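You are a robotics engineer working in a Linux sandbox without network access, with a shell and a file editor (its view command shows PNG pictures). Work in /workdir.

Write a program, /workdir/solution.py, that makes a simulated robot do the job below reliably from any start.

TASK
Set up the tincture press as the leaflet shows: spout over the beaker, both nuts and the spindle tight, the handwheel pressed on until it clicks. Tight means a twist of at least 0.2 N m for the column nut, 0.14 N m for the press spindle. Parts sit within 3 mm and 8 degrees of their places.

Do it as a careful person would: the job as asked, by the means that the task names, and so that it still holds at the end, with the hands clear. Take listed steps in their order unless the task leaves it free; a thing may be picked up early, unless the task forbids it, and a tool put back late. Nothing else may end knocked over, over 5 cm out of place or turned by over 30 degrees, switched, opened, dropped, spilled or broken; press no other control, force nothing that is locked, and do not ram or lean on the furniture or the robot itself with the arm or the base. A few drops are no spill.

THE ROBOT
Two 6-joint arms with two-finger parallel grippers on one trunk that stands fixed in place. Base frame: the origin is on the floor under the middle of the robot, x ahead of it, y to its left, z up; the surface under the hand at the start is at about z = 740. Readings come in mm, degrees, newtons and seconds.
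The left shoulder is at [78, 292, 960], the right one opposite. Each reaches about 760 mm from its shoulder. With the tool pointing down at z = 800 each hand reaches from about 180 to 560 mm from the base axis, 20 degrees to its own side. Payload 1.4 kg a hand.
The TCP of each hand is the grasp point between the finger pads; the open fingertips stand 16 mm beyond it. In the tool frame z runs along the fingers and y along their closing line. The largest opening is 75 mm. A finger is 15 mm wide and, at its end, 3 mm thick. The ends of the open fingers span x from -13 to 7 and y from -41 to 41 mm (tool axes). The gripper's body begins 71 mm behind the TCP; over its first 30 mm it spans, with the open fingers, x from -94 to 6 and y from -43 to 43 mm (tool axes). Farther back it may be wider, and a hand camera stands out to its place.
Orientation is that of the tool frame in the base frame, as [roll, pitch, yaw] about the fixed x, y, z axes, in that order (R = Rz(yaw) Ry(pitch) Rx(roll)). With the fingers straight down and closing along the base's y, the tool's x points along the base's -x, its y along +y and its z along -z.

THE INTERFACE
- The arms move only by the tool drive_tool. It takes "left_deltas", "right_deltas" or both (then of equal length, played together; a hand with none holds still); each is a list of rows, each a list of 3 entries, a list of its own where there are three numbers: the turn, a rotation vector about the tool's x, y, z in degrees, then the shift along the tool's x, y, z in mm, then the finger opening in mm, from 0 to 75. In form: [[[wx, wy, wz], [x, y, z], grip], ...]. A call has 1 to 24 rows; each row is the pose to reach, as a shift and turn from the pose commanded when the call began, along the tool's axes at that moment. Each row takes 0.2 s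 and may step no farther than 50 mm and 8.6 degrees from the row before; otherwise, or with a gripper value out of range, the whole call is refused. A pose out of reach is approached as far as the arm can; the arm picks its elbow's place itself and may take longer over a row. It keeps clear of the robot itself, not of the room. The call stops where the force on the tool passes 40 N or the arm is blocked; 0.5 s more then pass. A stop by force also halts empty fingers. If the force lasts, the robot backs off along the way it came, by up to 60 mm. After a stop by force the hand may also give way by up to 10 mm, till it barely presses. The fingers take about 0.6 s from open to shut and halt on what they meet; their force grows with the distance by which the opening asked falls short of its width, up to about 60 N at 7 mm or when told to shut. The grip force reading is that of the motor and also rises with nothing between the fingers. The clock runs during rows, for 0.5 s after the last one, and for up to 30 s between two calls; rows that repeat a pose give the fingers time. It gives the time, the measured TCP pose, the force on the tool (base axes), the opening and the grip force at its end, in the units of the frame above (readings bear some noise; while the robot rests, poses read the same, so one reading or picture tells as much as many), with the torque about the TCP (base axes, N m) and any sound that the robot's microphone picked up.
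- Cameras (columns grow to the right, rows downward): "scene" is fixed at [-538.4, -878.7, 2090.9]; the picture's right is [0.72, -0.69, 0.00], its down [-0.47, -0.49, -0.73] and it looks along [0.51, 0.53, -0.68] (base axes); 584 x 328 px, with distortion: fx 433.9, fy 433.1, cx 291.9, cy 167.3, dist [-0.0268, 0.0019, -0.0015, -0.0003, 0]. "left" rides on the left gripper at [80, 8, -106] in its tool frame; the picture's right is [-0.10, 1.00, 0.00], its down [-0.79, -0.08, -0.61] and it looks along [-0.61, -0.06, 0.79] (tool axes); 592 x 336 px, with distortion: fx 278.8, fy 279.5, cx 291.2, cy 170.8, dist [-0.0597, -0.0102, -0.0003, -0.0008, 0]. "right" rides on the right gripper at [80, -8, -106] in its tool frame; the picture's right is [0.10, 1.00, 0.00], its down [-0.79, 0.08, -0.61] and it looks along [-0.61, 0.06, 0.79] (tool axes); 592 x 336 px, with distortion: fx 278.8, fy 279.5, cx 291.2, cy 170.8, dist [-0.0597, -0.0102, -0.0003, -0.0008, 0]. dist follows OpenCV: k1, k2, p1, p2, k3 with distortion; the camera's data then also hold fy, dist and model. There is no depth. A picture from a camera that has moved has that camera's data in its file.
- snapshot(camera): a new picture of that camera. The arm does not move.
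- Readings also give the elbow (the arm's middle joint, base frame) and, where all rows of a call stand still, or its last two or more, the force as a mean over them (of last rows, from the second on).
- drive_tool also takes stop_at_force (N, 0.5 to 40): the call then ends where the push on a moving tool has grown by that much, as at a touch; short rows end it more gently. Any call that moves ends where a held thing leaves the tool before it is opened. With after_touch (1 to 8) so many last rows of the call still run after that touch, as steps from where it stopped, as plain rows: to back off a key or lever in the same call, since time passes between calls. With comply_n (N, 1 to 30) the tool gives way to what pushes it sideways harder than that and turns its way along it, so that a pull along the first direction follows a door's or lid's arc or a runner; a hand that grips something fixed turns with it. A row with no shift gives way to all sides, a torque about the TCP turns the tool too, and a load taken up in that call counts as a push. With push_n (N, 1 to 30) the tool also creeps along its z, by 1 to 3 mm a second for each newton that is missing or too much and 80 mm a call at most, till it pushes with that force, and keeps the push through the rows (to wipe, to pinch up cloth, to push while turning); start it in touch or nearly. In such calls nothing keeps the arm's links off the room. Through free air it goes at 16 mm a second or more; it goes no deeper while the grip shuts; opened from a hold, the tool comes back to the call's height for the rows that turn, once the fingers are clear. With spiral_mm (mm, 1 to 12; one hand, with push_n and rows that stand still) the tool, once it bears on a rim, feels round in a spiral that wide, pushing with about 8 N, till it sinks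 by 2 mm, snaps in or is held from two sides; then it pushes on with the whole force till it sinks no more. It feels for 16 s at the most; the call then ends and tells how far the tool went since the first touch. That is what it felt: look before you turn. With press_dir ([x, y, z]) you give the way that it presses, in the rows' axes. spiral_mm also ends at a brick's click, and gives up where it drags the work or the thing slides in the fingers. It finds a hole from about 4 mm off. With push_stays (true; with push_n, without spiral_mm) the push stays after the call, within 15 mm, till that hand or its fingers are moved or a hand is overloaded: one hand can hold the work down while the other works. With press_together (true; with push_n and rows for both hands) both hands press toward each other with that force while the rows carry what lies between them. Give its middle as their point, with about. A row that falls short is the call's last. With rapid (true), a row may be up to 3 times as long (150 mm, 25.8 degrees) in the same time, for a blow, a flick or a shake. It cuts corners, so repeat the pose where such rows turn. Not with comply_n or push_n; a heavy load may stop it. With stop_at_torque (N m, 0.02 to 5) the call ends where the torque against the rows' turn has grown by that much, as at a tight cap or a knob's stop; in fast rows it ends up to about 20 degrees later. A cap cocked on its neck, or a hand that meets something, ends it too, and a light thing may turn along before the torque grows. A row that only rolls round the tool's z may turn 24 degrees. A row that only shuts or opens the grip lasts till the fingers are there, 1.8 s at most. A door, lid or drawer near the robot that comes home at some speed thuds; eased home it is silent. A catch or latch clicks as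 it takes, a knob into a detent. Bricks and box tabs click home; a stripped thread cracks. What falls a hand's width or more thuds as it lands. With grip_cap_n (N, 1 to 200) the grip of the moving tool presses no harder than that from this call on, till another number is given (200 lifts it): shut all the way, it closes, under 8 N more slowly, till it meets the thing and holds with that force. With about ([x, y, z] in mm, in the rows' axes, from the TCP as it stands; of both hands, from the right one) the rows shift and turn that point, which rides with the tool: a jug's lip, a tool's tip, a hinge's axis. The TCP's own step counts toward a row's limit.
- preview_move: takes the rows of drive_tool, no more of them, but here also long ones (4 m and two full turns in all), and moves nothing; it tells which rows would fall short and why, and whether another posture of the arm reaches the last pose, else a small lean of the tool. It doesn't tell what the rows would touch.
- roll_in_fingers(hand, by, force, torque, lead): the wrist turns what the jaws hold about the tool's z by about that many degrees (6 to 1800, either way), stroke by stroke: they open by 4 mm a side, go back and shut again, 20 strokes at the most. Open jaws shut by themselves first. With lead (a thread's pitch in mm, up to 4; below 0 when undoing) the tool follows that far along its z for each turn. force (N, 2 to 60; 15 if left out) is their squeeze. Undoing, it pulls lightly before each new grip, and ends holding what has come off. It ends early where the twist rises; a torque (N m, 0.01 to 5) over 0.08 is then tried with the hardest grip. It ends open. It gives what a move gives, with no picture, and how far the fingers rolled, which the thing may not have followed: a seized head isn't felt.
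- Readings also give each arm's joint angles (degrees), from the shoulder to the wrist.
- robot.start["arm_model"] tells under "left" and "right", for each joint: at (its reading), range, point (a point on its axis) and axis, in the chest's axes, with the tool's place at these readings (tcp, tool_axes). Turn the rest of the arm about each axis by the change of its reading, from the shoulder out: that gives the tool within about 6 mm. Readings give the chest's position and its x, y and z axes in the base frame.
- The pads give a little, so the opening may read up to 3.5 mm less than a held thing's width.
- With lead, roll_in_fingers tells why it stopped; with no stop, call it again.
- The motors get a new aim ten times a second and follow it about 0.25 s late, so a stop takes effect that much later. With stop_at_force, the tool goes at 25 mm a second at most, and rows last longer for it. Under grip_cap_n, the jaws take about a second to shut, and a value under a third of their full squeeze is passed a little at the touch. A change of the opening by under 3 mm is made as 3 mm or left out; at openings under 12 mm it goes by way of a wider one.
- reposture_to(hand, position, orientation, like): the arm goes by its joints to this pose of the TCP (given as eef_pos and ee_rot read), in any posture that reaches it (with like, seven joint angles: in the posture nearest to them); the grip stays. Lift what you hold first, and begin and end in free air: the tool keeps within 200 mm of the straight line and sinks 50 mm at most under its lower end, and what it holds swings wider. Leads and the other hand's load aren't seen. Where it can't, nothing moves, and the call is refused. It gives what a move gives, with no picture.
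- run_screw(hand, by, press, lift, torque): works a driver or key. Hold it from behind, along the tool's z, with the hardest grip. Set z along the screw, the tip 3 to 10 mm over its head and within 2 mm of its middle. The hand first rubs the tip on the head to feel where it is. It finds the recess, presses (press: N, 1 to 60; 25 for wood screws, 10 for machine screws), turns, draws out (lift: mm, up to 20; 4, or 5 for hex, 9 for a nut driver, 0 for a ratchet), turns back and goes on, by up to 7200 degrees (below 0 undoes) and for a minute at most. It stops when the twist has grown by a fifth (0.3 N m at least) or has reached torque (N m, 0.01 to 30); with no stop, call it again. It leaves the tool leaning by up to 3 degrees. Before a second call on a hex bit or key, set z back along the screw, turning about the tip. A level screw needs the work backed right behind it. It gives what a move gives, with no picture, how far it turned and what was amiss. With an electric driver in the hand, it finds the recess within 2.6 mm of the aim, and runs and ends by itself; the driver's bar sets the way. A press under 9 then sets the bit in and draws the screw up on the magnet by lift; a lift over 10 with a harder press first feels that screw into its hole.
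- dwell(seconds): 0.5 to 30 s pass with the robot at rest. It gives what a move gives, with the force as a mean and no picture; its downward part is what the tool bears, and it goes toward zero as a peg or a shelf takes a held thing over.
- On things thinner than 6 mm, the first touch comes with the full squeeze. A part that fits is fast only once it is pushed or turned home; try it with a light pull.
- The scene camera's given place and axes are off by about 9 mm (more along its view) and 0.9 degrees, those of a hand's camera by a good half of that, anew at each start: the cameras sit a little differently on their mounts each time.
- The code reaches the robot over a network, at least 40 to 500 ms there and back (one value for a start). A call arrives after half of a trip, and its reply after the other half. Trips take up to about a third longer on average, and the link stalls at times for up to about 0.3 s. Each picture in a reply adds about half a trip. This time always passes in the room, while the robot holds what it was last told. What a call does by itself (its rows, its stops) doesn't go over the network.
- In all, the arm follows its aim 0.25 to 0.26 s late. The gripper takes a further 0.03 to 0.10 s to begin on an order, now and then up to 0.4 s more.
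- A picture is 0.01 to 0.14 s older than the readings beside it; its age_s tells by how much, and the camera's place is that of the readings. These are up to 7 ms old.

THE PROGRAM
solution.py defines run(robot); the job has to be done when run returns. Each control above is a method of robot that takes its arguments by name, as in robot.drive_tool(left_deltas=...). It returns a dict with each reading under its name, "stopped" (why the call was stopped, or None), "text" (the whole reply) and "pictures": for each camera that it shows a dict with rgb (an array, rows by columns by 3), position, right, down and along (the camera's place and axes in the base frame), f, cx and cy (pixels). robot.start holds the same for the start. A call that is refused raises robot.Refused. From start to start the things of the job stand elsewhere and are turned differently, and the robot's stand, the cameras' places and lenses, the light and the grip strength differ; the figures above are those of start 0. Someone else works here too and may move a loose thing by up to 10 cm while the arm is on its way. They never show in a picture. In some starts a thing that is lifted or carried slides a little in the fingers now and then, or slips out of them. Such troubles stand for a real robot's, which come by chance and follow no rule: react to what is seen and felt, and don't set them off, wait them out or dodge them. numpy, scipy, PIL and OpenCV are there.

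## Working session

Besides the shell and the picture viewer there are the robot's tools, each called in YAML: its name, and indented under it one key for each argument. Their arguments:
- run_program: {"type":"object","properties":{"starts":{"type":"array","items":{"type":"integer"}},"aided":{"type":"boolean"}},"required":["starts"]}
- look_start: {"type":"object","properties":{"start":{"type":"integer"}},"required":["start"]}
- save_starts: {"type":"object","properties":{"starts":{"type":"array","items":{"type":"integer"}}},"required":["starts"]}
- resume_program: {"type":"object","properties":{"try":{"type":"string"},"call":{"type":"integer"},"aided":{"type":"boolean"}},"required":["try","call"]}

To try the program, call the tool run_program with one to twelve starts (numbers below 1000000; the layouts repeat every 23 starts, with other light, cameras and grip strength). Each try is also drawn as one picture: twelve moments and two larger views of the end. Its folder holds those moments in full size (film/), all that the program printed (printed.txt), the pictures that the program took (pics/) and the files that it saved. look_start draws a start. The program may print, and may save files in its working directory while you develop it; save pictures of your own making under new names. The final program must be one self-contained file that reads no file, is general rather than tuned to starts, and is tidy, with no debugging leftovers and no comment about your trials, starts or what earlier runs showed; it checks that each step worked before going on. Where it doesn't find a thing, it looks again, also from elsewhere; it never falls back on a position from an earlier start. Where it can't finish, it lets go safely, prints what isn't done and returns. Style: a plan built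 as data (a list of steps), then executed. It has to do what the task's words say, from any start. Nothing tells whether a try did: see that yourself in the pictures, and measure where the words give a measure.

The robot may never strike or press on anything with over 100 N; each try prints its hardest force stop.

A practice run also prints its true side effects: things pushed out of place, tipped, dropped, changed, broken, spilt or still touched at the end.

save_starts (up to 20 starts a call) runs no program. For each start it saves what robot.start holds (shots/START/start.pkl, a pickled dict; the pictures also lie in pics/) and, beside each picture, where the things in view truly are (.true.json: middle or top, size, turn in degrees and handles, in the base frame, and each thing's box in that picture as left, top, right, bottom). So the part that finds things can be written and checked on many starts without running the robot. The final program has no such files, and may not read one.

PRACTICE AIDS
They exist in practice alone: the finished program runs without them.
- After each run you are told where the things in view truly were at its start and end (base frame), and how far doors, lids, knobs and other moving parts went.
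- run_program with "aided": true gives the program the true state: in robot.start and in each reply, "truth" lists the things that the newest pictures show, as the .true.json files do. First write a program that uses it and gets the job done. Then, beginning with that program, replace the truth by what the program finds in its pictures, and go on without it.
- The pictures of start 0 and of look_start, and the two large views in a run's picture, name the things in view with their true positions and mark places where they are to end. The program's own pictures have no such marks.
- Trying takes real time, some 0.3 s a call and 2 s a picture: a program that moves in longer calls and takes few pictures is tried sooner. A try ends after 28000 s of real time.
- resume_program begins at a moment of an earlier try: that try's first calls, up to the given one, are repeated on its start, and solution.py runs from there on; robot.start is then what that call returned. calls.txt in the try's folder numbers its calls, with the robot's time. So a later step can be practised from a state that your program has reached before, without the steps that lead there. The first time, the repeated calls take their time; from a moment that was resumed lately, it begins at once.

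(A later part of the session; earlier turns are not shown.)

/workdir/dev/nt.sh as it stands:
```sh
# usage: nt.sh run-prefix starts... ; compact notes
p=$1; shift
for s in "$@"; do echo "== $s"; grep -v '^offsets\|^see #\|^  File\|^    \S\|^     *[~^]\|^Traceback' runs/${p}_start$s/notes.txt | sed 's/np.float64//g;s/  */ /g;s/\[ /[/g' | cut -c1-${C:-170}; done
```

```bash
cd /workdir && C=135 sh dev/nt.sh 017 7 13 | grep -v "stroke [2-9] \|stroke 1[0-46-9] \|stroke 2[0-9]\|settle\|wind" | cut -c1-135
```

```text
== 7
mode 1 {'OPENBLAS_NUM_THREADS': '1', 'OMP_NUM_THREADS': '1'}
 in hand [1.1 -0.3 35. ] open 39.1 (65.0, 124.0, 1) s0.44
 cost 0.3
 # 27 hover rel [-0.1 -3.2 24.3] [-0.9 0.3] s0.37 (69.0, 77.0, 12) pitch 15 reach 448
 # 31 touch rel [1. -0.7 2.5] [0.8 -0.7] s0.66 (46.0, 77.0, 13) lag [-0.1 1.6 -0.3 0.9 -0. 0. ]
 # 33 press rel [1.2 -0.1 0.5] [1.2 -1.3] s0.50 (43.0, 76.0, 11) lag [-0.1 1.2 0.8 0.6 0.4 -0.1]
 # 37 placed rel [-0.2 1.2 0.8] [3.9 0.1] s0.56 (43.0, 76.0, 9)
FAILED beaker badly placed 69.3
 in hand [1.2 -0.1 18. ] open 29.7 (47.0, 39.0, 2) s0.73
 cost 0.3
 # 54 hover rel [2.3 1.4 42.2] [0.1 -1. ] s0.67 (231.0, -137.0, 1) pitch 19 reach 383
 # 63 touch rel [0.4 -0.4 27.5] [0.3 -0.1] s0.79 (216.0, -136.0, 1) lag [-0.1 2.2 -0.2 0. -0.1 0. ]
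 # 66 press rel [0.3 -0.5 27.4] [0.6 0.2] s0.71 (216.0, -136.0, 1) lag [0. 1.8 1.1 -0.1 0.2 -0. ]
 # 75 touch rel [0. 0.2 27.5] [0.5 0.3] s0.76 (216.0, -136.0, 0) lag [-0. 2.2 -0.1 0. -0.1 0.1]
 # 78 press rel [1. 0.8 16.8] [-0.1 0.1] s0.71 (205.0, -137.0, 0) lag [-0. 0.7 0.6 0.7 -0. -0.1]
 # 81 down rel [0.2 0.2 1. ] [0.1 -0.1] s0.71 (189.0, -137.0, 0)
 # 86 placed rel [0.5 -0.7 1.3] [-1.5 0.1] s0.75 (189.0, -137.0, 0)
DONE bar 158.7
 in hand [-7.7 0.4 21.6] open 26.2 (51.0, -107.0, 1) s0.87
 sweep -15.0 30.0
 # 104 hover rel [-0.3 6.5 22.8] [-1. 0.3] s0.73 (228.0, 72.0, 1) pitch 14 reach 352
 # 116 touch rel [0.6 -0.8 5.5] [-0.2 0.7] s0.61 (210.0, 73.0, 0) lag [-0.1 1.4 0. 0.3 -0.1 -0.3]
 # 119 press rel [0.1 -0.6 5.2] [-0.5 1.3] s0.62 (210.0, 73.0, 0) lag [-0.2 1. 0.6 0.6 -1.9 -0.4]
 # 122 first rel [0.8 0.1 5.6] [-0.2 1.8] s0.70 (210.0, 29.0, 0)
 # 124 pull rose 0.5 rel [0.7 0.3 6.2] [-0.4 2.6] s0.70 (210.0, 29.0, 0)
 regrip pitch 30 217.5 352.5
 #132 stroke 0 total 45 lag 0.8 Tz 0.07 [-0.4 1.7 -0.2 -0.5 -1.9 1.1] zh 4.5 rel [-0.1 -1.1 7.1] [-1.3 0.8] s0.66 (210.0, 29.0, 0)
 #138 stroke 1 total 180 lag 0.5 Tz 0.11 [0.3 1.7 -0.5 2.4 0.1 0.8] zh 4.1 rel [-0.3 -0.4 7. ] [-0.9 -0.4] s0.60 (210.0, -107.0, 0)
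 #220 stroke 15 total 2070 lag 0.5 Tz 0.08 [0.4 1. -0.7 1.7 1.5 1.1] zh -1.7 rel [0. -0.8 0.1] [-0.5 0.3] s0.75 (203.0, 176.0, 0)
 # 229 drive_tool stopped in row 22 (right hand): the held thing left the tool; the commanded pose is now the measured one
FAILED nut stopped in row 22 (right hand): the held thing left the tool; the commanded pose is now the measured one 572.5
 in hand [63.1 1.9 21.6] open 25.1 (49.0, -108.0, 84) s0.42
 sweep 232.5 345.0
 # 245 hover rel [-3.2 2.9 39.1] [0.8 2.4] s0.74 (252.0, -152.0, 4) pitch 78 reach 378
 # 257 touch rel [1.4 -2.8 34.7] [-1. -0.9] s0.66 (242.0, -150.0, 2) lag [0.1 1.7 0.3 0.8 0.7 -0. ]
 # 260 press rel [1.7 -0.5 33.8] [-1.3 -0.3] s0.67 (242.0, -149.0, 2) lag [0.1 1.5 1.3 3.2 2.8 0.1]
 # 263 down rel [4.4 0.3 34.1] [-3.7 -0.3] s0.55 (242.0, -148.0, 6)
 # 266 first rel [18.5 -5.8 31.7] [8.2 -4.2] s0.60 (239.0, 98.0, 7)
 # 268 pull rose 12.1 rel [16.3 -10. 44.7] [8.5 -7. ] s0.60 (251.0, 98.0, 7)
NOT ENGAGED
 # 272 again rel [-3.3 -1.2 19.3] [2.6 0.7] s0.62 (226.0, 97.0, 0)
 regrip pitch 40 217.5 352.5
 #280 stroke 0 total 112 lag 0.6 Tz 0.03 [0.4 1.9 -0.2 5.6 -1.3 1.3] zh 26.1 rel [0.1 0. 31.7] [-0. -0.] s0.29 (226.0, 100.0, 0)
FAILED spindle open 7.6 690.7
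== 13
mode 0 {'OPENBLAS_NUM_THREADS': '1', 'OMP_NUM_THREADS': '1'}
 in hand [2.9 -3.1 19.4] open 29.6 (53.0, 179.0, 1) s0.76
 cost 0.1
 # 29 hover rel [5.9 1.8 39.2] [-0.3 -1.9] s0.88 (228.0, 168.0, 1) pitch 23 reach 352
 # 41 touch rel [0.9 0.5 27.5] [0.4 -0.3] s0.86 (216.0, 167.0, 0) lag [0. 2.2 0. -0.1 -0. 0.1]
 # 44 press rel [1.3 0.3 27.5] [-0.2 -0.3] s0.89 (216.0, 167.0, 1) lag [0. 1.7 1.5 0.4 -0.4 0. ]
 # 56 touch rel [0.5 1.1 21.9] [0.6 -0.7] s0.85 (210.0, 167.0, 0) lag [-0. 1.3 -0. -0.2 -0.1 0.1]
 # 59 press rel [0.2 1.1 16.7] [0.6 -0.5] s0.83 (205.0, 167.0, 0) lag [-0. 0.3 0.9 1. -0.6 0.1]
 # 62 down rel [0.3 1.1 1. ] [0.5 -0.6] s0.89 (190.0, 167.0, 1)
 # 67 placed rel [0. 0.9 0.5] [0.8 -0.2] s0.82 (189.0, 167.0, 0)
DONE bar 104.2
SETBACK the jaws missed the nut
moved nut [8.5 -60.9 0. ]
 in hand [3.1 -1.9 21.4] open 26.5 (55.0, 0.0, 0) s0.90
 sweep 187.5 322.5
 # 94 hover rel [-1.4 7.1 24. ] [0.9 1.1] s0.90 (228.0, 128.0, 1) pitch 14 reach 291
 # 103 touch rel [1.1 0.6 7.7] [0.2 -0.3] s0.84 (212.0, 129.0, 1) lag [-0.1 1.9 0.1 -0.2 0.1 -0.1]
 # 106 press rel [1.1 0.4 7.6] [-1.1 0. ] s0.88 (212.0, 128.0, 1) lag [-0.1 1.1 1.1 -0.2 0.1 -0.2]
 # 109 first rel [-1.4 2.5 6.3] [0.5 -0.5] s0.88 (210.0, -14.0, 0)
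 # 111 pull rose -0.1 rel [-1.6 3.1 6. ] [0.3 -0.8] s0.95 (210.0, -14.0, 0)
 regrip pitch 10 105.0 240.0
 #119 stroke 0 total 135 lag 0.1 Tz 0.07 [0.2 1.2 -0.1 -0.2 -0.8 1. ] zh 5.5 rel [-0.5 -0.4 6.9] [-0.9 -0.6] s0.81 (210.0, -14.0, 0)
 #125 stroke 1 total 270 lag 0.4 Tz 0.08 [-0.1 1.1 0.2 0.6 -1.3 0.6] zh 5.7 rel [-0.4 -0.2 6.7] [-0.7 -0.2] s0.80 (210.0, -149.0, 0)
 #199 stroke 15 total 2160 lag 0.4 Tz 0.03 [0. 0.7 0. 0.5 -1.2 0.8] zh 1.0 rel [-0.2 -0.5 -0.3] [-0.8 -0.5] s0.80 (203.0, 127.0, 0)
DONE nut 560.1
 in hand [4.7 -1.2 23.9] open 26.5 (45.0, 167.0, 2) s0.93
 sweep 217.5 352.5
 # 254 hover rel [2.5 -1. 26.6] [-0.6 0.4] s0.95 (232.0, 162.0, 1) pitch 24 reach 423
 # 263 touch rel [0.4 -0.8 6.8] [0.2 -0.3] s0.93 (212.0, 165.0, 2) lag [-0. 1.7 -0. -0.1 0. -0.1]
 # 266 press rel [0.5 -1.3 6.9] [-0.6 0.1] s0.91 (212.0, 164.0, 1) lag [-0.1 1.4 0.9 0.6 0.7 -0.2]
 # 269 first rel [-5. -1.1 7.6] [-0.8 -2.9] s0.92 (212.0, 29.0, 2)
 # 271 pull rose 8.3 rel [-6.9 -0.2 16.1] [-2.4 -2.6] s0.97 (220.0, 29.0, 3)
NOT ENGAGED
 # 275 again rel [3.6 0.7 7.4] [0.8 0.2] s0.95 (212.0, 30.0, 0)
 regrip pitch 30 120.0 255.0
 #283 stroke 0 total 135 lag -0.3 Tz 0.09 [0.2 1.9 0.1 1.4 0.1 0.7] zh 7.0 rel [0. 0. 7.6] [-0. 0.] s0.31 (207.0, 55.0, 43)
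FAILED nut off 649.4
 in hand [56.3 0.2 35.2] open 25.0 (51.0, 37.0, 84) s0.74
 sweep 142.5 270.0
 # 318 hover rel [-2.9 1.8 50.9] [-1.1 0.5] s0.52 (259.0, -145.0, 1) pitch 68 reach 356
 # 324 touch rel [2. 0.3 34.1] [-0.3 -0.4] s0.61 (242.0, -145.0, 0) lag [0.1 2.1 0. -0.5 1.1 0.3]
 # 327 press rel [1.4 -0.2 34.3] [-0.6 -0.3] s0.66 (242.0, -145.0, 1) lag [0.1 1.3 1.3 -0.7 4.4 0.2]
 # 330 down rel [0.3 -7. 34.7] [-2. -0.7] s0.49 (242.0, -146.0, 3)
 # 333 first rel [5. 1.8 30.3] [-3.5 0.2] s0.59 (239.0, 87.0, 10)
 # 335 pull rose 15.3 rel [-3.3 -2.2 45.9] [-0.2 1.8] s0.62 (252.0, 88.0, 7)
NOT ENGAGED
 # 339 again rel [2.1 1.6 34.9] [-0.3 -0.8] s0.60 (243.0, 88.0, 7)
 # 341 drive_tool heard: thud
 regrip pitch 30 127.5 262.5
 #347 stroke 0 total 128 lag 0.3 Tz -0.01 [0.4 2.2 -0.9 2.3 -2.7 2.3] zh 29.0 rel [-0. 0. 30.3] [0. 0.] s0.22 (11.0, 76.0, 83)
FAILED spindle off 788.3
```

```bash
cd /workdir && ls && wc -l src/*.py dev/*.py && cat src/a_geometry.py src/b_shapes.py
```

```text
__pycache__
dev
mk.sh
old
pics
runs
shots
solution.py
src
start0
tmp
   183 src/a_geometry.py
   218 src/b_shapes.py
   228 src/c_vision.py
   158 src/d_belief.py
   217 src/e_arms.py
   192 src/f_planning.py
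   132 src/g_worker.py
    72 dev/ba.py
    10 dev/dr.py
    15 dev/e1.py
    37 dev/e2.py
    41 dev/e3.py
   107 dev/exp.py
    59 dev/finger.py
    55 dev/fit.py
    19 dev/kin0.py
    18 dev/lay.py
    17 dev/ld.py
    72 dev/lib0.py
   105 dev/mock.py
    27 dev/off.py
    22 dev/pf.py
    15 dev/sh.py
    21 dev/shapes0.py
    17 dev/sheet.py
    15 dev/truth.py
   124 dev/vis0.py
    37 dev/x1.py
    25 dev/x2.py
    12 dev/x3.py
    47 dev/x4.py
   107 dev/x5.py
    14 dev/x5a.py
    31 dev/x6.py
   153 dev/x7.py
  2622 total
import functools
import itertools
import math
import time
from dataclasses import dataclass, field

import cv2
import numpy as np
from scipy.linalg import block_diag
from scipy.optimize import linear_sum_assignment
from scipy.spatial.transform import Rotation

# ---------------------------------------------------------------- geometry (mm, degrees)

TABLE = 740.0
UP = np.array([0.0, 0.0, 1.0])
DOWN = np.diag([-1.0, 1.0, -1.0])


def spin(axis, angle):
    """The turn round a coordinate axis. Like most helpers here, it also takes arrays."""
    a, i, j = np.radians(angle), (axis + 1) % 3, (axis + 2) % 3
    R = np.zeros(a.shape + (3, 3))
    R[..., axis, axis] = 1
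    R[..., i, i] = R[..., j, j] = np.cos(a)
    R[..., j, i], R[..., i, j] = np.sin(a), -np.sin(a)
    return R


rot_x, rot_y, rot_z = (functools.partial(spin, axis) for axis in range(3))


def rot(vector):
    return cv2.Rodrigues(np.radians(np.asarray(vector, float)))[0]


def rotvec(R):
    return Rotation.from_matrix(R).as_rotvec(degrees=True)


def pose(R=np.eye(3), p=np.zeros(3)):
    T = np.zeros(np.broadcast_shapes(R.shape[:-2], np.shape(p)[:-1]) + (4, 4))
    T[..., :3, :3], T[..., :3, 3], T[..., 3, 3] = R, p, 1
    return T


def inverse(T):
    return np.linalg.inv(T)


def apply(T, points):
    if np.ndim(points) == 1:
        return T[..., :3, :3] @ points + T[..., :3, 3]
    return points @ np.swapaxes(T[..., :3, :3], -1, -2) + T[..., None, :3, 3]


def shifted(T, by):
    return pose(T[..., :3, :3], T[..., :3, 3] + by)


def raised(T, by):
    return shifted(T, np.multiply.outer(by, UP))


def turned(T, angle, about):
    """T after a turn round the vertical through a point."""
    R = rot_z(angle)
    return pose(R, about - R @ about) @ T


def between(A, B, t):
    return pose(A[:3, :3] @ rot(rotvec(A[:3, :3].T @ B[:3, :3]) * t), A[:3, 3] * (1 - t) + B[:3, 3] * t)


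def on_table(x, y, yaw=0.0):
    return pose(rot_z(yaw), [x, y, TABLE])


def hand_pose(p, yaw, pitch):
    """The fingers close level and point `pitch` off straight down, towards `yaw`."""
    return pose(rot_z(yaw) @ rot_y(np.negative(pitch)) @ DOWN, p)


def wrap(angle, period=360.0):
    return (angle + period / 2) % period - period / 2


def bearing(v):
    return np.degrees(np.arctan2(v[..., 1], v[..., 0]))


def heading(angle):
    return rot_z(angle)[..., 0]


def yaw_of(T):
    return bearing(T[..., :3, 0])


def tilt_of(T):
    return np.degrees(np.arccos(np.clip(T[..., 2, 2], -1, 1)))


def norm(v):
    return np.sqrt(np.square(v).sum(-1))


def unit(v):
    return v / (norm(v)[..., None] + 1e-9)


def grid(*axes):
    return np.stack(np.meshgrid(*axes, indexing="ij"), -1).reshape(-1, len(axes))


def span(half, step):
    n = int(half / step + 1e-6)
    return np.arange(-n, n + 1) * step


# ---------------------------------------------------------------- arm kinematics

SIGN = {"left": 1, "right": -1}
LOW = np.array([-148.0, -88, 2, -88, 2, -118])
HIGH = np.array([173.0, 118, 175, 88, 178, 118])
UPPER_ARM, FOREARM, WRIST = 264.0, np.array([245.0, 0, 60]), 74.0
HAND = np.array([44.0, 0, 166.3])


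def shoulder(side):
    return np.array([60.0, 300.0 * SIGN[side], 960.0])


def chain(side, q):
    """A point on each joint's axis, the axes, and the tool's pose."""
    s = SIGN[side]
    A1 = rot_z(-s * q[..., 0])
    A2 = A1 @ rot_y(q[..., 1])
    A3 = A2 @ rot_y(q[..., 2] - 90)
    A4 = A3 @ rot_y(q[..., 3] - 90)
    A5 = A4 @ rot_x(s * (q[..., 4] - 90))
    R = A5 @ rot_z(s * q[..., 5]) @ DOWN
    p2 = shoulder(side) + 20 * A1[..., 0]
    p3 = p2 + UPPER_ARM * A2[..., 2]
    p4 = p3 + A3 @ FOREARM
    p5 = p4 - WRIST * A4[..., 2]
    axes = [-s * A1[..., 2], A1[..., 1], A1[..., 1], A1[..., 1], s * A4[..., 0], s * A5[..., 2]]
    return np.stack([p2 - 20 * A1[..., 0], p2, p3, p4, p5, p5], -2), np.stack(axes, -2), pose(R, p5 + R @ HAND)


def forward(side, q):
    return chain(side, q)[2]


def solve(side, T):
    """The joint angles for a tool pose. Where it is too far away, the elbow comes out stretched."""
    s = SIGN[side]
    w = T[..., :3, 3] - T[..., :3, :3] @ HAND - shoulder(side)
    azimuth = bearing(w)
    M = rot_z(-azimuth) @ T[..., :3, :3] @ DOWN
    lean = np.arctan2(M[..., 0, 2], M[..., 2, 2])
    swing = np.arcsin(np.clip(-M[..., 1, 2], -1, 1))
    roll = np.arctan2(M[..., 1, 0], M[..., 1, 1])
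    r, z = norm(w[..., :2]) - 20 + WRIST * np.sin(lean), w[..., 2] + WRIST * np.cos(lean)
    fore = norm(FOREARM)
    bend = np.arccos(np.clip((r * r + z * z - UPPER_ARM ** 2 - fore ** 2) / (2 * UPPER_ARM * fore), -1, 1))
    q2 = np.degrees(np.arctan2(r, z) - np.arctan2(fore * np.sin(bend), UPPER_ARM + fore * np.cos(bend)))
    q3 = np.degrees(bend + math.atan2(FOREARM[2], FOREARM[0]))
    return np.stack([-s * azimuth, q2, q3, np.degrees(lean) + 180 - q2 - q3,
                     90 + s * np.degrees(swing), s * np.degrees(roll)], -1)


def slack(q):
    """How many degrees the joints are from their limits and the elbow from being stretched."""
    return np.minimum(np.minimum(q - LOW, HIGH - q).min(-1), 0.6 * (q[..., 2] - 24))


def twists(side, q, about):
    """Per degree of each joint: the shift of a point riding on the tool, and the tool's turn."""
    points, axes, _ = chain(side, q)
    return np.vstack([np.radians(np.cross(axes, about - points)).T, axes.T])




# ---------------------------------------------------------------- shapes of the parts

def circle(r, z, at, step):
    n = max(10, int(2 * math.pi * r / step))
    a = (np.arange(n) + 0.5) * 2 * math.pi / n
    return (np.c_[at[0] + r * np.cos(a), at[1] + r * np.sin(a), np.full(n, z)],
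            np.c_[-np.sin(a), np.cos(a), np.zeros(n)])


def segment(a, b, step):
    a, b = np.asarray(a, float), np.asarray(b, float)
    n = max(2, int(norm(b - a) / step))
    return a + (b - a) * ((np.arange(n) + 0.5) / n)[:, None], np.tile((b - a) / norm(b - a), (n, 1))


@dataclass
class Drum:
    """A cylinder along the part's z. `shows` names its plain edges: top, bottom, sides."""
    r: float
    z0: float
    z1: float
    shows: str = "tbs"
    at: tuple = (0.0, 0.0)
    hollow: bool = False
    wire = False

    def edges(self, eye, step):
        found = [circle(self.r, z, self.at, step) for z, key in ((self.z1, "t"), (self.z0, "b")) if key in self.shows]
        if "s" in self.shows:
            away = eye[:2] - self.at
            half = math.degrees(math.acos(min(1.0, self.r / max(norm(away), 1e-6))))
            for angle in (bearing(away) - half, bearing(away) + half):
                foot = np.r_[self.at, 0.0] + self.r * heading(angle)
                found.append(segment(foot + self.z0 * UP, foot + self.z1 * UP, step))
        return found

    def hides(self, points, rays, near):
        o = points[:, :2] - self.at
        a, b = (rays[:, :2] ** 2).sum(1), (o * rays[:, :2]).sum(1)
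        disc = b * b - a * ((o * o).sum(1) - (self.r - 0.3) ** 2)
        root = np.sqrt(np.maximum(disc, 0))
        enter, leave = (-b - root) / a, (-b + root) / a
        za, zb = (self.z0 + 0.3 - points[:, 2]) / rays[:, 2], (self.z1 - 0.3 - points[:, 2]) / rays[:, 2]
        low, high = np.maximum(np.minimum(za, zb), near), np.minimum(np.maximum(za, zb), 1)
        if self.hollow:
            return (disc > 0) & (((enter > low) & (enter < high)) | ((leave > low) & (leave < high)))
        return (disc > 0) & (np.maximum(enter, low) < np.minimum(leave, high))

    def distance(self, points):
        radial = norm(points[:, :2] - self.at) - self.r
        if self.hollow:
            radial = np.abs(radial + 0.7) - 0.7
        axial = np.maximum(self.z0 - points[:, 2], points[:, 2] - self.z1)
        return np.hypot(np.maximum(radial, 0), np.maximum(axial, 0)) + np.minimum(np.maximum(radial, axial), 0)

    def skin(self):
        return [circle(self.r, z, self.at, 8)[0] for z in np.linspace(self.z0, self.z1, 2 + int((self.z1 - self.z0) / 20))]

    def corners(self):
        return grid([self.at[0] - self.r, self.at[0] + self.r], [self.at[1] - self.r, self.at[1] + self.r],
                    [self.z0, self.z1])


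@dataclass
class Box:
    low: tuple
    high: tuple
    shows: bool = True
    wire = False

    def edges(self, eye, step):
        pairs = itertools.combinations(self.corners(), 2) if self.shows else ()
        return [segment(a, b, step) for a, b in pairs if np.count_nonzero(a != b) == 1]

    def hides(self, points, rays, near):
        a, b = (np.add(self.low, 0.3) - points) / rays, (np.subtract(self.high, 0.3) - points) / rays
        return np.maximum(np.minimum(a, b).max(1), near) < np.minimum(np.maximum(a, b).min(1), 1)

    def distance(self, points):
        out = np.maximum(self.low - points, points - self.high)
        return norm(np.maximum(out, 0)) + np.minimum(out.max(1), 0)

    def skin(self):
        return [self.corners()] + [points for points, _ in Box(self.low, self.high).edges(None, 10)]

    def corners(self):
        return grid(*zip(self.low, self.high))


@dataclass
class Ring:
    """A circle drawn on a part: the edge of a hole, or the middle of a thin wire."""
    r: float
    z: float
    at: tuple = (0.0, 0.0)
    wire: bool = False
    near_half: bool = False

    def edges(self, eye, step):
        points, directions = circle(self.r, self.z, self.at, min(step, self.r / 3))
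        seen = ((points[:, :2] - self.at) * (eye - points)[:, :2]).sum(1) > (0 if self.near_half else -np.inf)
        return [(points[seen], directions[seen])]


@dataclass
class Line:
    a: tuple
    b: tuple
    wire: bool = False

    def edges(self, eye, step):
        return [segment(self.a, self.b, step)]


class Shape:
    def __init__(self, *pieces, step=3.0):
        self.pieces, self.step = pieces, step
        self.solids = [p for p in pieces if isinstance(p, (Drum, Box))]
        corners = np.vstack([p.corners() for p in self.solids])
        self.low, self.high = corners.min(0), corners.max(0)
        self.middle = (self.low + self.high) / 2
        self.radius = norm(self.high - self.low) / 2
        self.height = self.high[2]
        self.skin = np.vstack([points for solid in self.solids for points in solid.skin()])

    def outline(self, eye):
        """Points on the edges as seen from `eye`, their directions, and which are wires."""
        found = [(p, d, np.full(len(p), piece.wire)) for piece in self.pieces for p, d in piece.edges(eye, self.step)]
        return tuple(np.concatenate(column) for column in zip(*found))

    def hides(self, eye, points):
        rays = eye - points
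        rays[np.abs(rays) < 1e-6] = 1e-6
        near = 1 / norm(rays)
        return np.any([solid.hides(points, rays, near) for solid in self.solids], axis=0)

    def distance(self, points):
        return np.min([solid.distance(points) for solid in self.solids], axis=0)


PEDESTAL = (0.0, 22.0)
BEAKER_RING = (0.0, -45.5)
COLUMNS = ((72.0, 22.0), (-72.0, 22.0))
BOARD_TOP, PEDESTAL_TOP, COLUMN_TOP, STUD_TOP = 18.0, 64.0, 178.5, 205.0

SHAPES = {
    "base": Shape(Box((-100, -78, 0), (100, 78, BOARD_TOP)), Drum(42, BOARD_TOP, PEDESTAL_TOP, "bs", PEDESTAL),
                  Ring(40.5, 65.6, PEDESTAL, True), Ring(23.1, 19.9, BEAKER_RING, True),
                  *[piece for at in COLUMNS for piece in (
                      Drum(12.4, BOARD_TOP, 23.7, "t", at), Drum(7.7, 26, COLUMN_TOP, "ts", at),
                      Drum(3.9, COLUMN_TOP, STUD_TOP, "ts", at))], step=4.0),
    "beaker": Shape(Drum(20, 0, 39.6, hollow=True), Ring(20, 31.9, near_half=True), Ring(20, 35.7, near_half=True)),
    "pan": Shape(Drum(38, 0, 22, "s", hollow=True), Ring(38, 0, near_half=True), Ring(36.7, 1.6),
                 Ring(37.4, 21.6, wire=True), Box((-7, -62, 5), (7, -38, 6.5), False),
                 Line((-6.3, -61.8, 5.7), (6.3, -61.8, 5.7), True),
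                 *[line for x in (-6.3, 6.3) for line in (
                     Line((x, -38, 13.8), (x, -61.8, 13.8), True), Line((x, -61.8, 13.8), (x, -61.8, 5), True),
                     Line((1.1 * x, -38, 5), (1.1 * x, -61.8, 5)))], step=2.5),
    "plate": Shape(Drum(26.3, 0.3, 10, "tb"), Ring(3.8, 9.7)),
    "basket": Shape(Drum(29, 0, 70, "bs", hollow=True), Ring(28.4, 70, wire=True)),
    "herb": Shape(Drum(23.7, 1, 47), Ring(24, 24, wire=True, near_half=True)),
    "piston": Shape(Drum(26.4, 0, 12), Drum(10.8, 12, 29.5, "ts")),
    "block": Shape(Drum(22, 0, 24), Ring(7.6, 24)),
    "bar": Shape(Box((-88, -15, 0), (88, 15, 17.8)), Drum(13.8, 17.8, 22, "tb"), Ring(8.2, 22),
                 Ring(4.3, 17.8, (72, 0)), Ring(4.3, 17.8, (-72, 0))),
    "nut": Shape(Drum(13.9, 4, 14), Drum(8.5, 0, 4, ""), Ring(4.0, 14), step=2.0),
    "spindle": Shape(Drum(6.2, 0, 58, "bs"), Drum(13, 58, 73), Drum(3.7, 73, 84.7, "ts"), step=2.0),
    "wheel": Shape(Drum(28.8, 6, 18), Drum(12, 0, 6, "")),
    "rest": Shape(Box((-32, -32, 0), (32, 32, 34)), Ring(7, 34)),
}

# Straight edges of the left gripper's fingers with the jaws shut; the right one is its mirror image.
FINGER_EDGES = np.array([
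    [-8.36, -0.12, 13.25, -43.27, -1.68, -27.13], [7.11, -2.64, 12.95, 6.61, -7.1, -9.8],
    [7.1, -8.47, -15.53, 6.92, -22.85, -49.58], [3.0, -24.25, -62.44, -10.0, -24.28, -62.4],
    [-7.64, 0.12, 12.42, -36.09, 1.47, -20.13], [7.04, 3.04, 13.08, 6.91, 6.75, -7.13],
    [7.08, 7.59, -12.45, 6.64, 20.31, -41.87], [5.44, 24.47, -50.0, 4.77, 25.06, -63.89]])
FINGER_DARK_SIDE = np.array([1, -1, -1, -1, -1, 1, 1, 1])
FINGER_HULLS = (
    [[7, 0, 16], [-8, 0, 16], [7, 3, 16], [7, 7, -10], [-29, 0, -10], [-29, 4, -10]],
    [[7, 7, -10], [7, 0, -10], [-29, 0, -10], [7, 24, -47], [6, 25, -66], [-60, 0, -47], [-30, 25, -66],
     [-60, 0, -66], [6, 0, -66]])


def gripper_hulls(side, opening):
    """Convex pieces of the gripper, in the tool's frame."""
    half = opening / 2
    hulls = [(np.array(hull, float) + [0, half, 0]) * [1, way, 1] for hull in FINGER_HULLS for way in (1, -1)]
    hulls.append(grid([-10, 7], [half - 33, half + 20], [-76, -65]) * [1, SIGN[side], 1])
    hulls.append(grid([-60, 6], [-43, 43], [-100, -75]))
    return hulls


@functools.lru_cache(maxsize=None)
def gripper_balls(side, opening):
    """The gripper as balls (x, y, z, radius in the tool's frame), with a margin that grows away from the tips."""
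    points = np.vstack([np.linspace(a, b, 2 + int(norm(a - b) / 5)) for hull in gripper_hulls(side, opening)[:4]
                        for a, b in itertools.combinations(hull, 2)])
    cells = np.floor(points / np.where(points[:, 2:] > -12, [6, 3, 6], [13, 9, 13]))
    points = points[np.unique(cells, axis=0, return_index=True)[1]]
    fingers = np.c_[points, np.interp(-points[:, 2], [0, 60], [0, 6])]
    body = np.c_[grid([-70, -44, -18], [-20, 20], [-96]), np.full(6, 32)]
    return np.vstack([fingers, body, [[-44, 0, -135, 50], [-44, 0, -170, 48], [30, 0, -122, 24], [58, 0, -120, 24],
                                      [87, 8 * SIGN[side], -115, 34]]])


def arm_balls(side, q, opening):
    """Middles and radii of balls that cover an arm, for each of the postures."""
    points, _, tool = chain(side, q)
    hand = gripper_balls(side, round(opening))
    links = [np.linspace(points[..., k, :], points[..., k + 1, :], n, axis=-2) for k, n in ((1, 6), (2, 7), (3, 2))]
    radii = np.r_[0, np.full(5, 60), np.full(7, 52), np.full(2, 48), hand[:, 3]]
    return np.concatenate(links + [apply(tool, hand[:, :3])], -2), radii


PLATFORM = Shape(Box((-80, -450, 850), (162, 450, 895)))
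```

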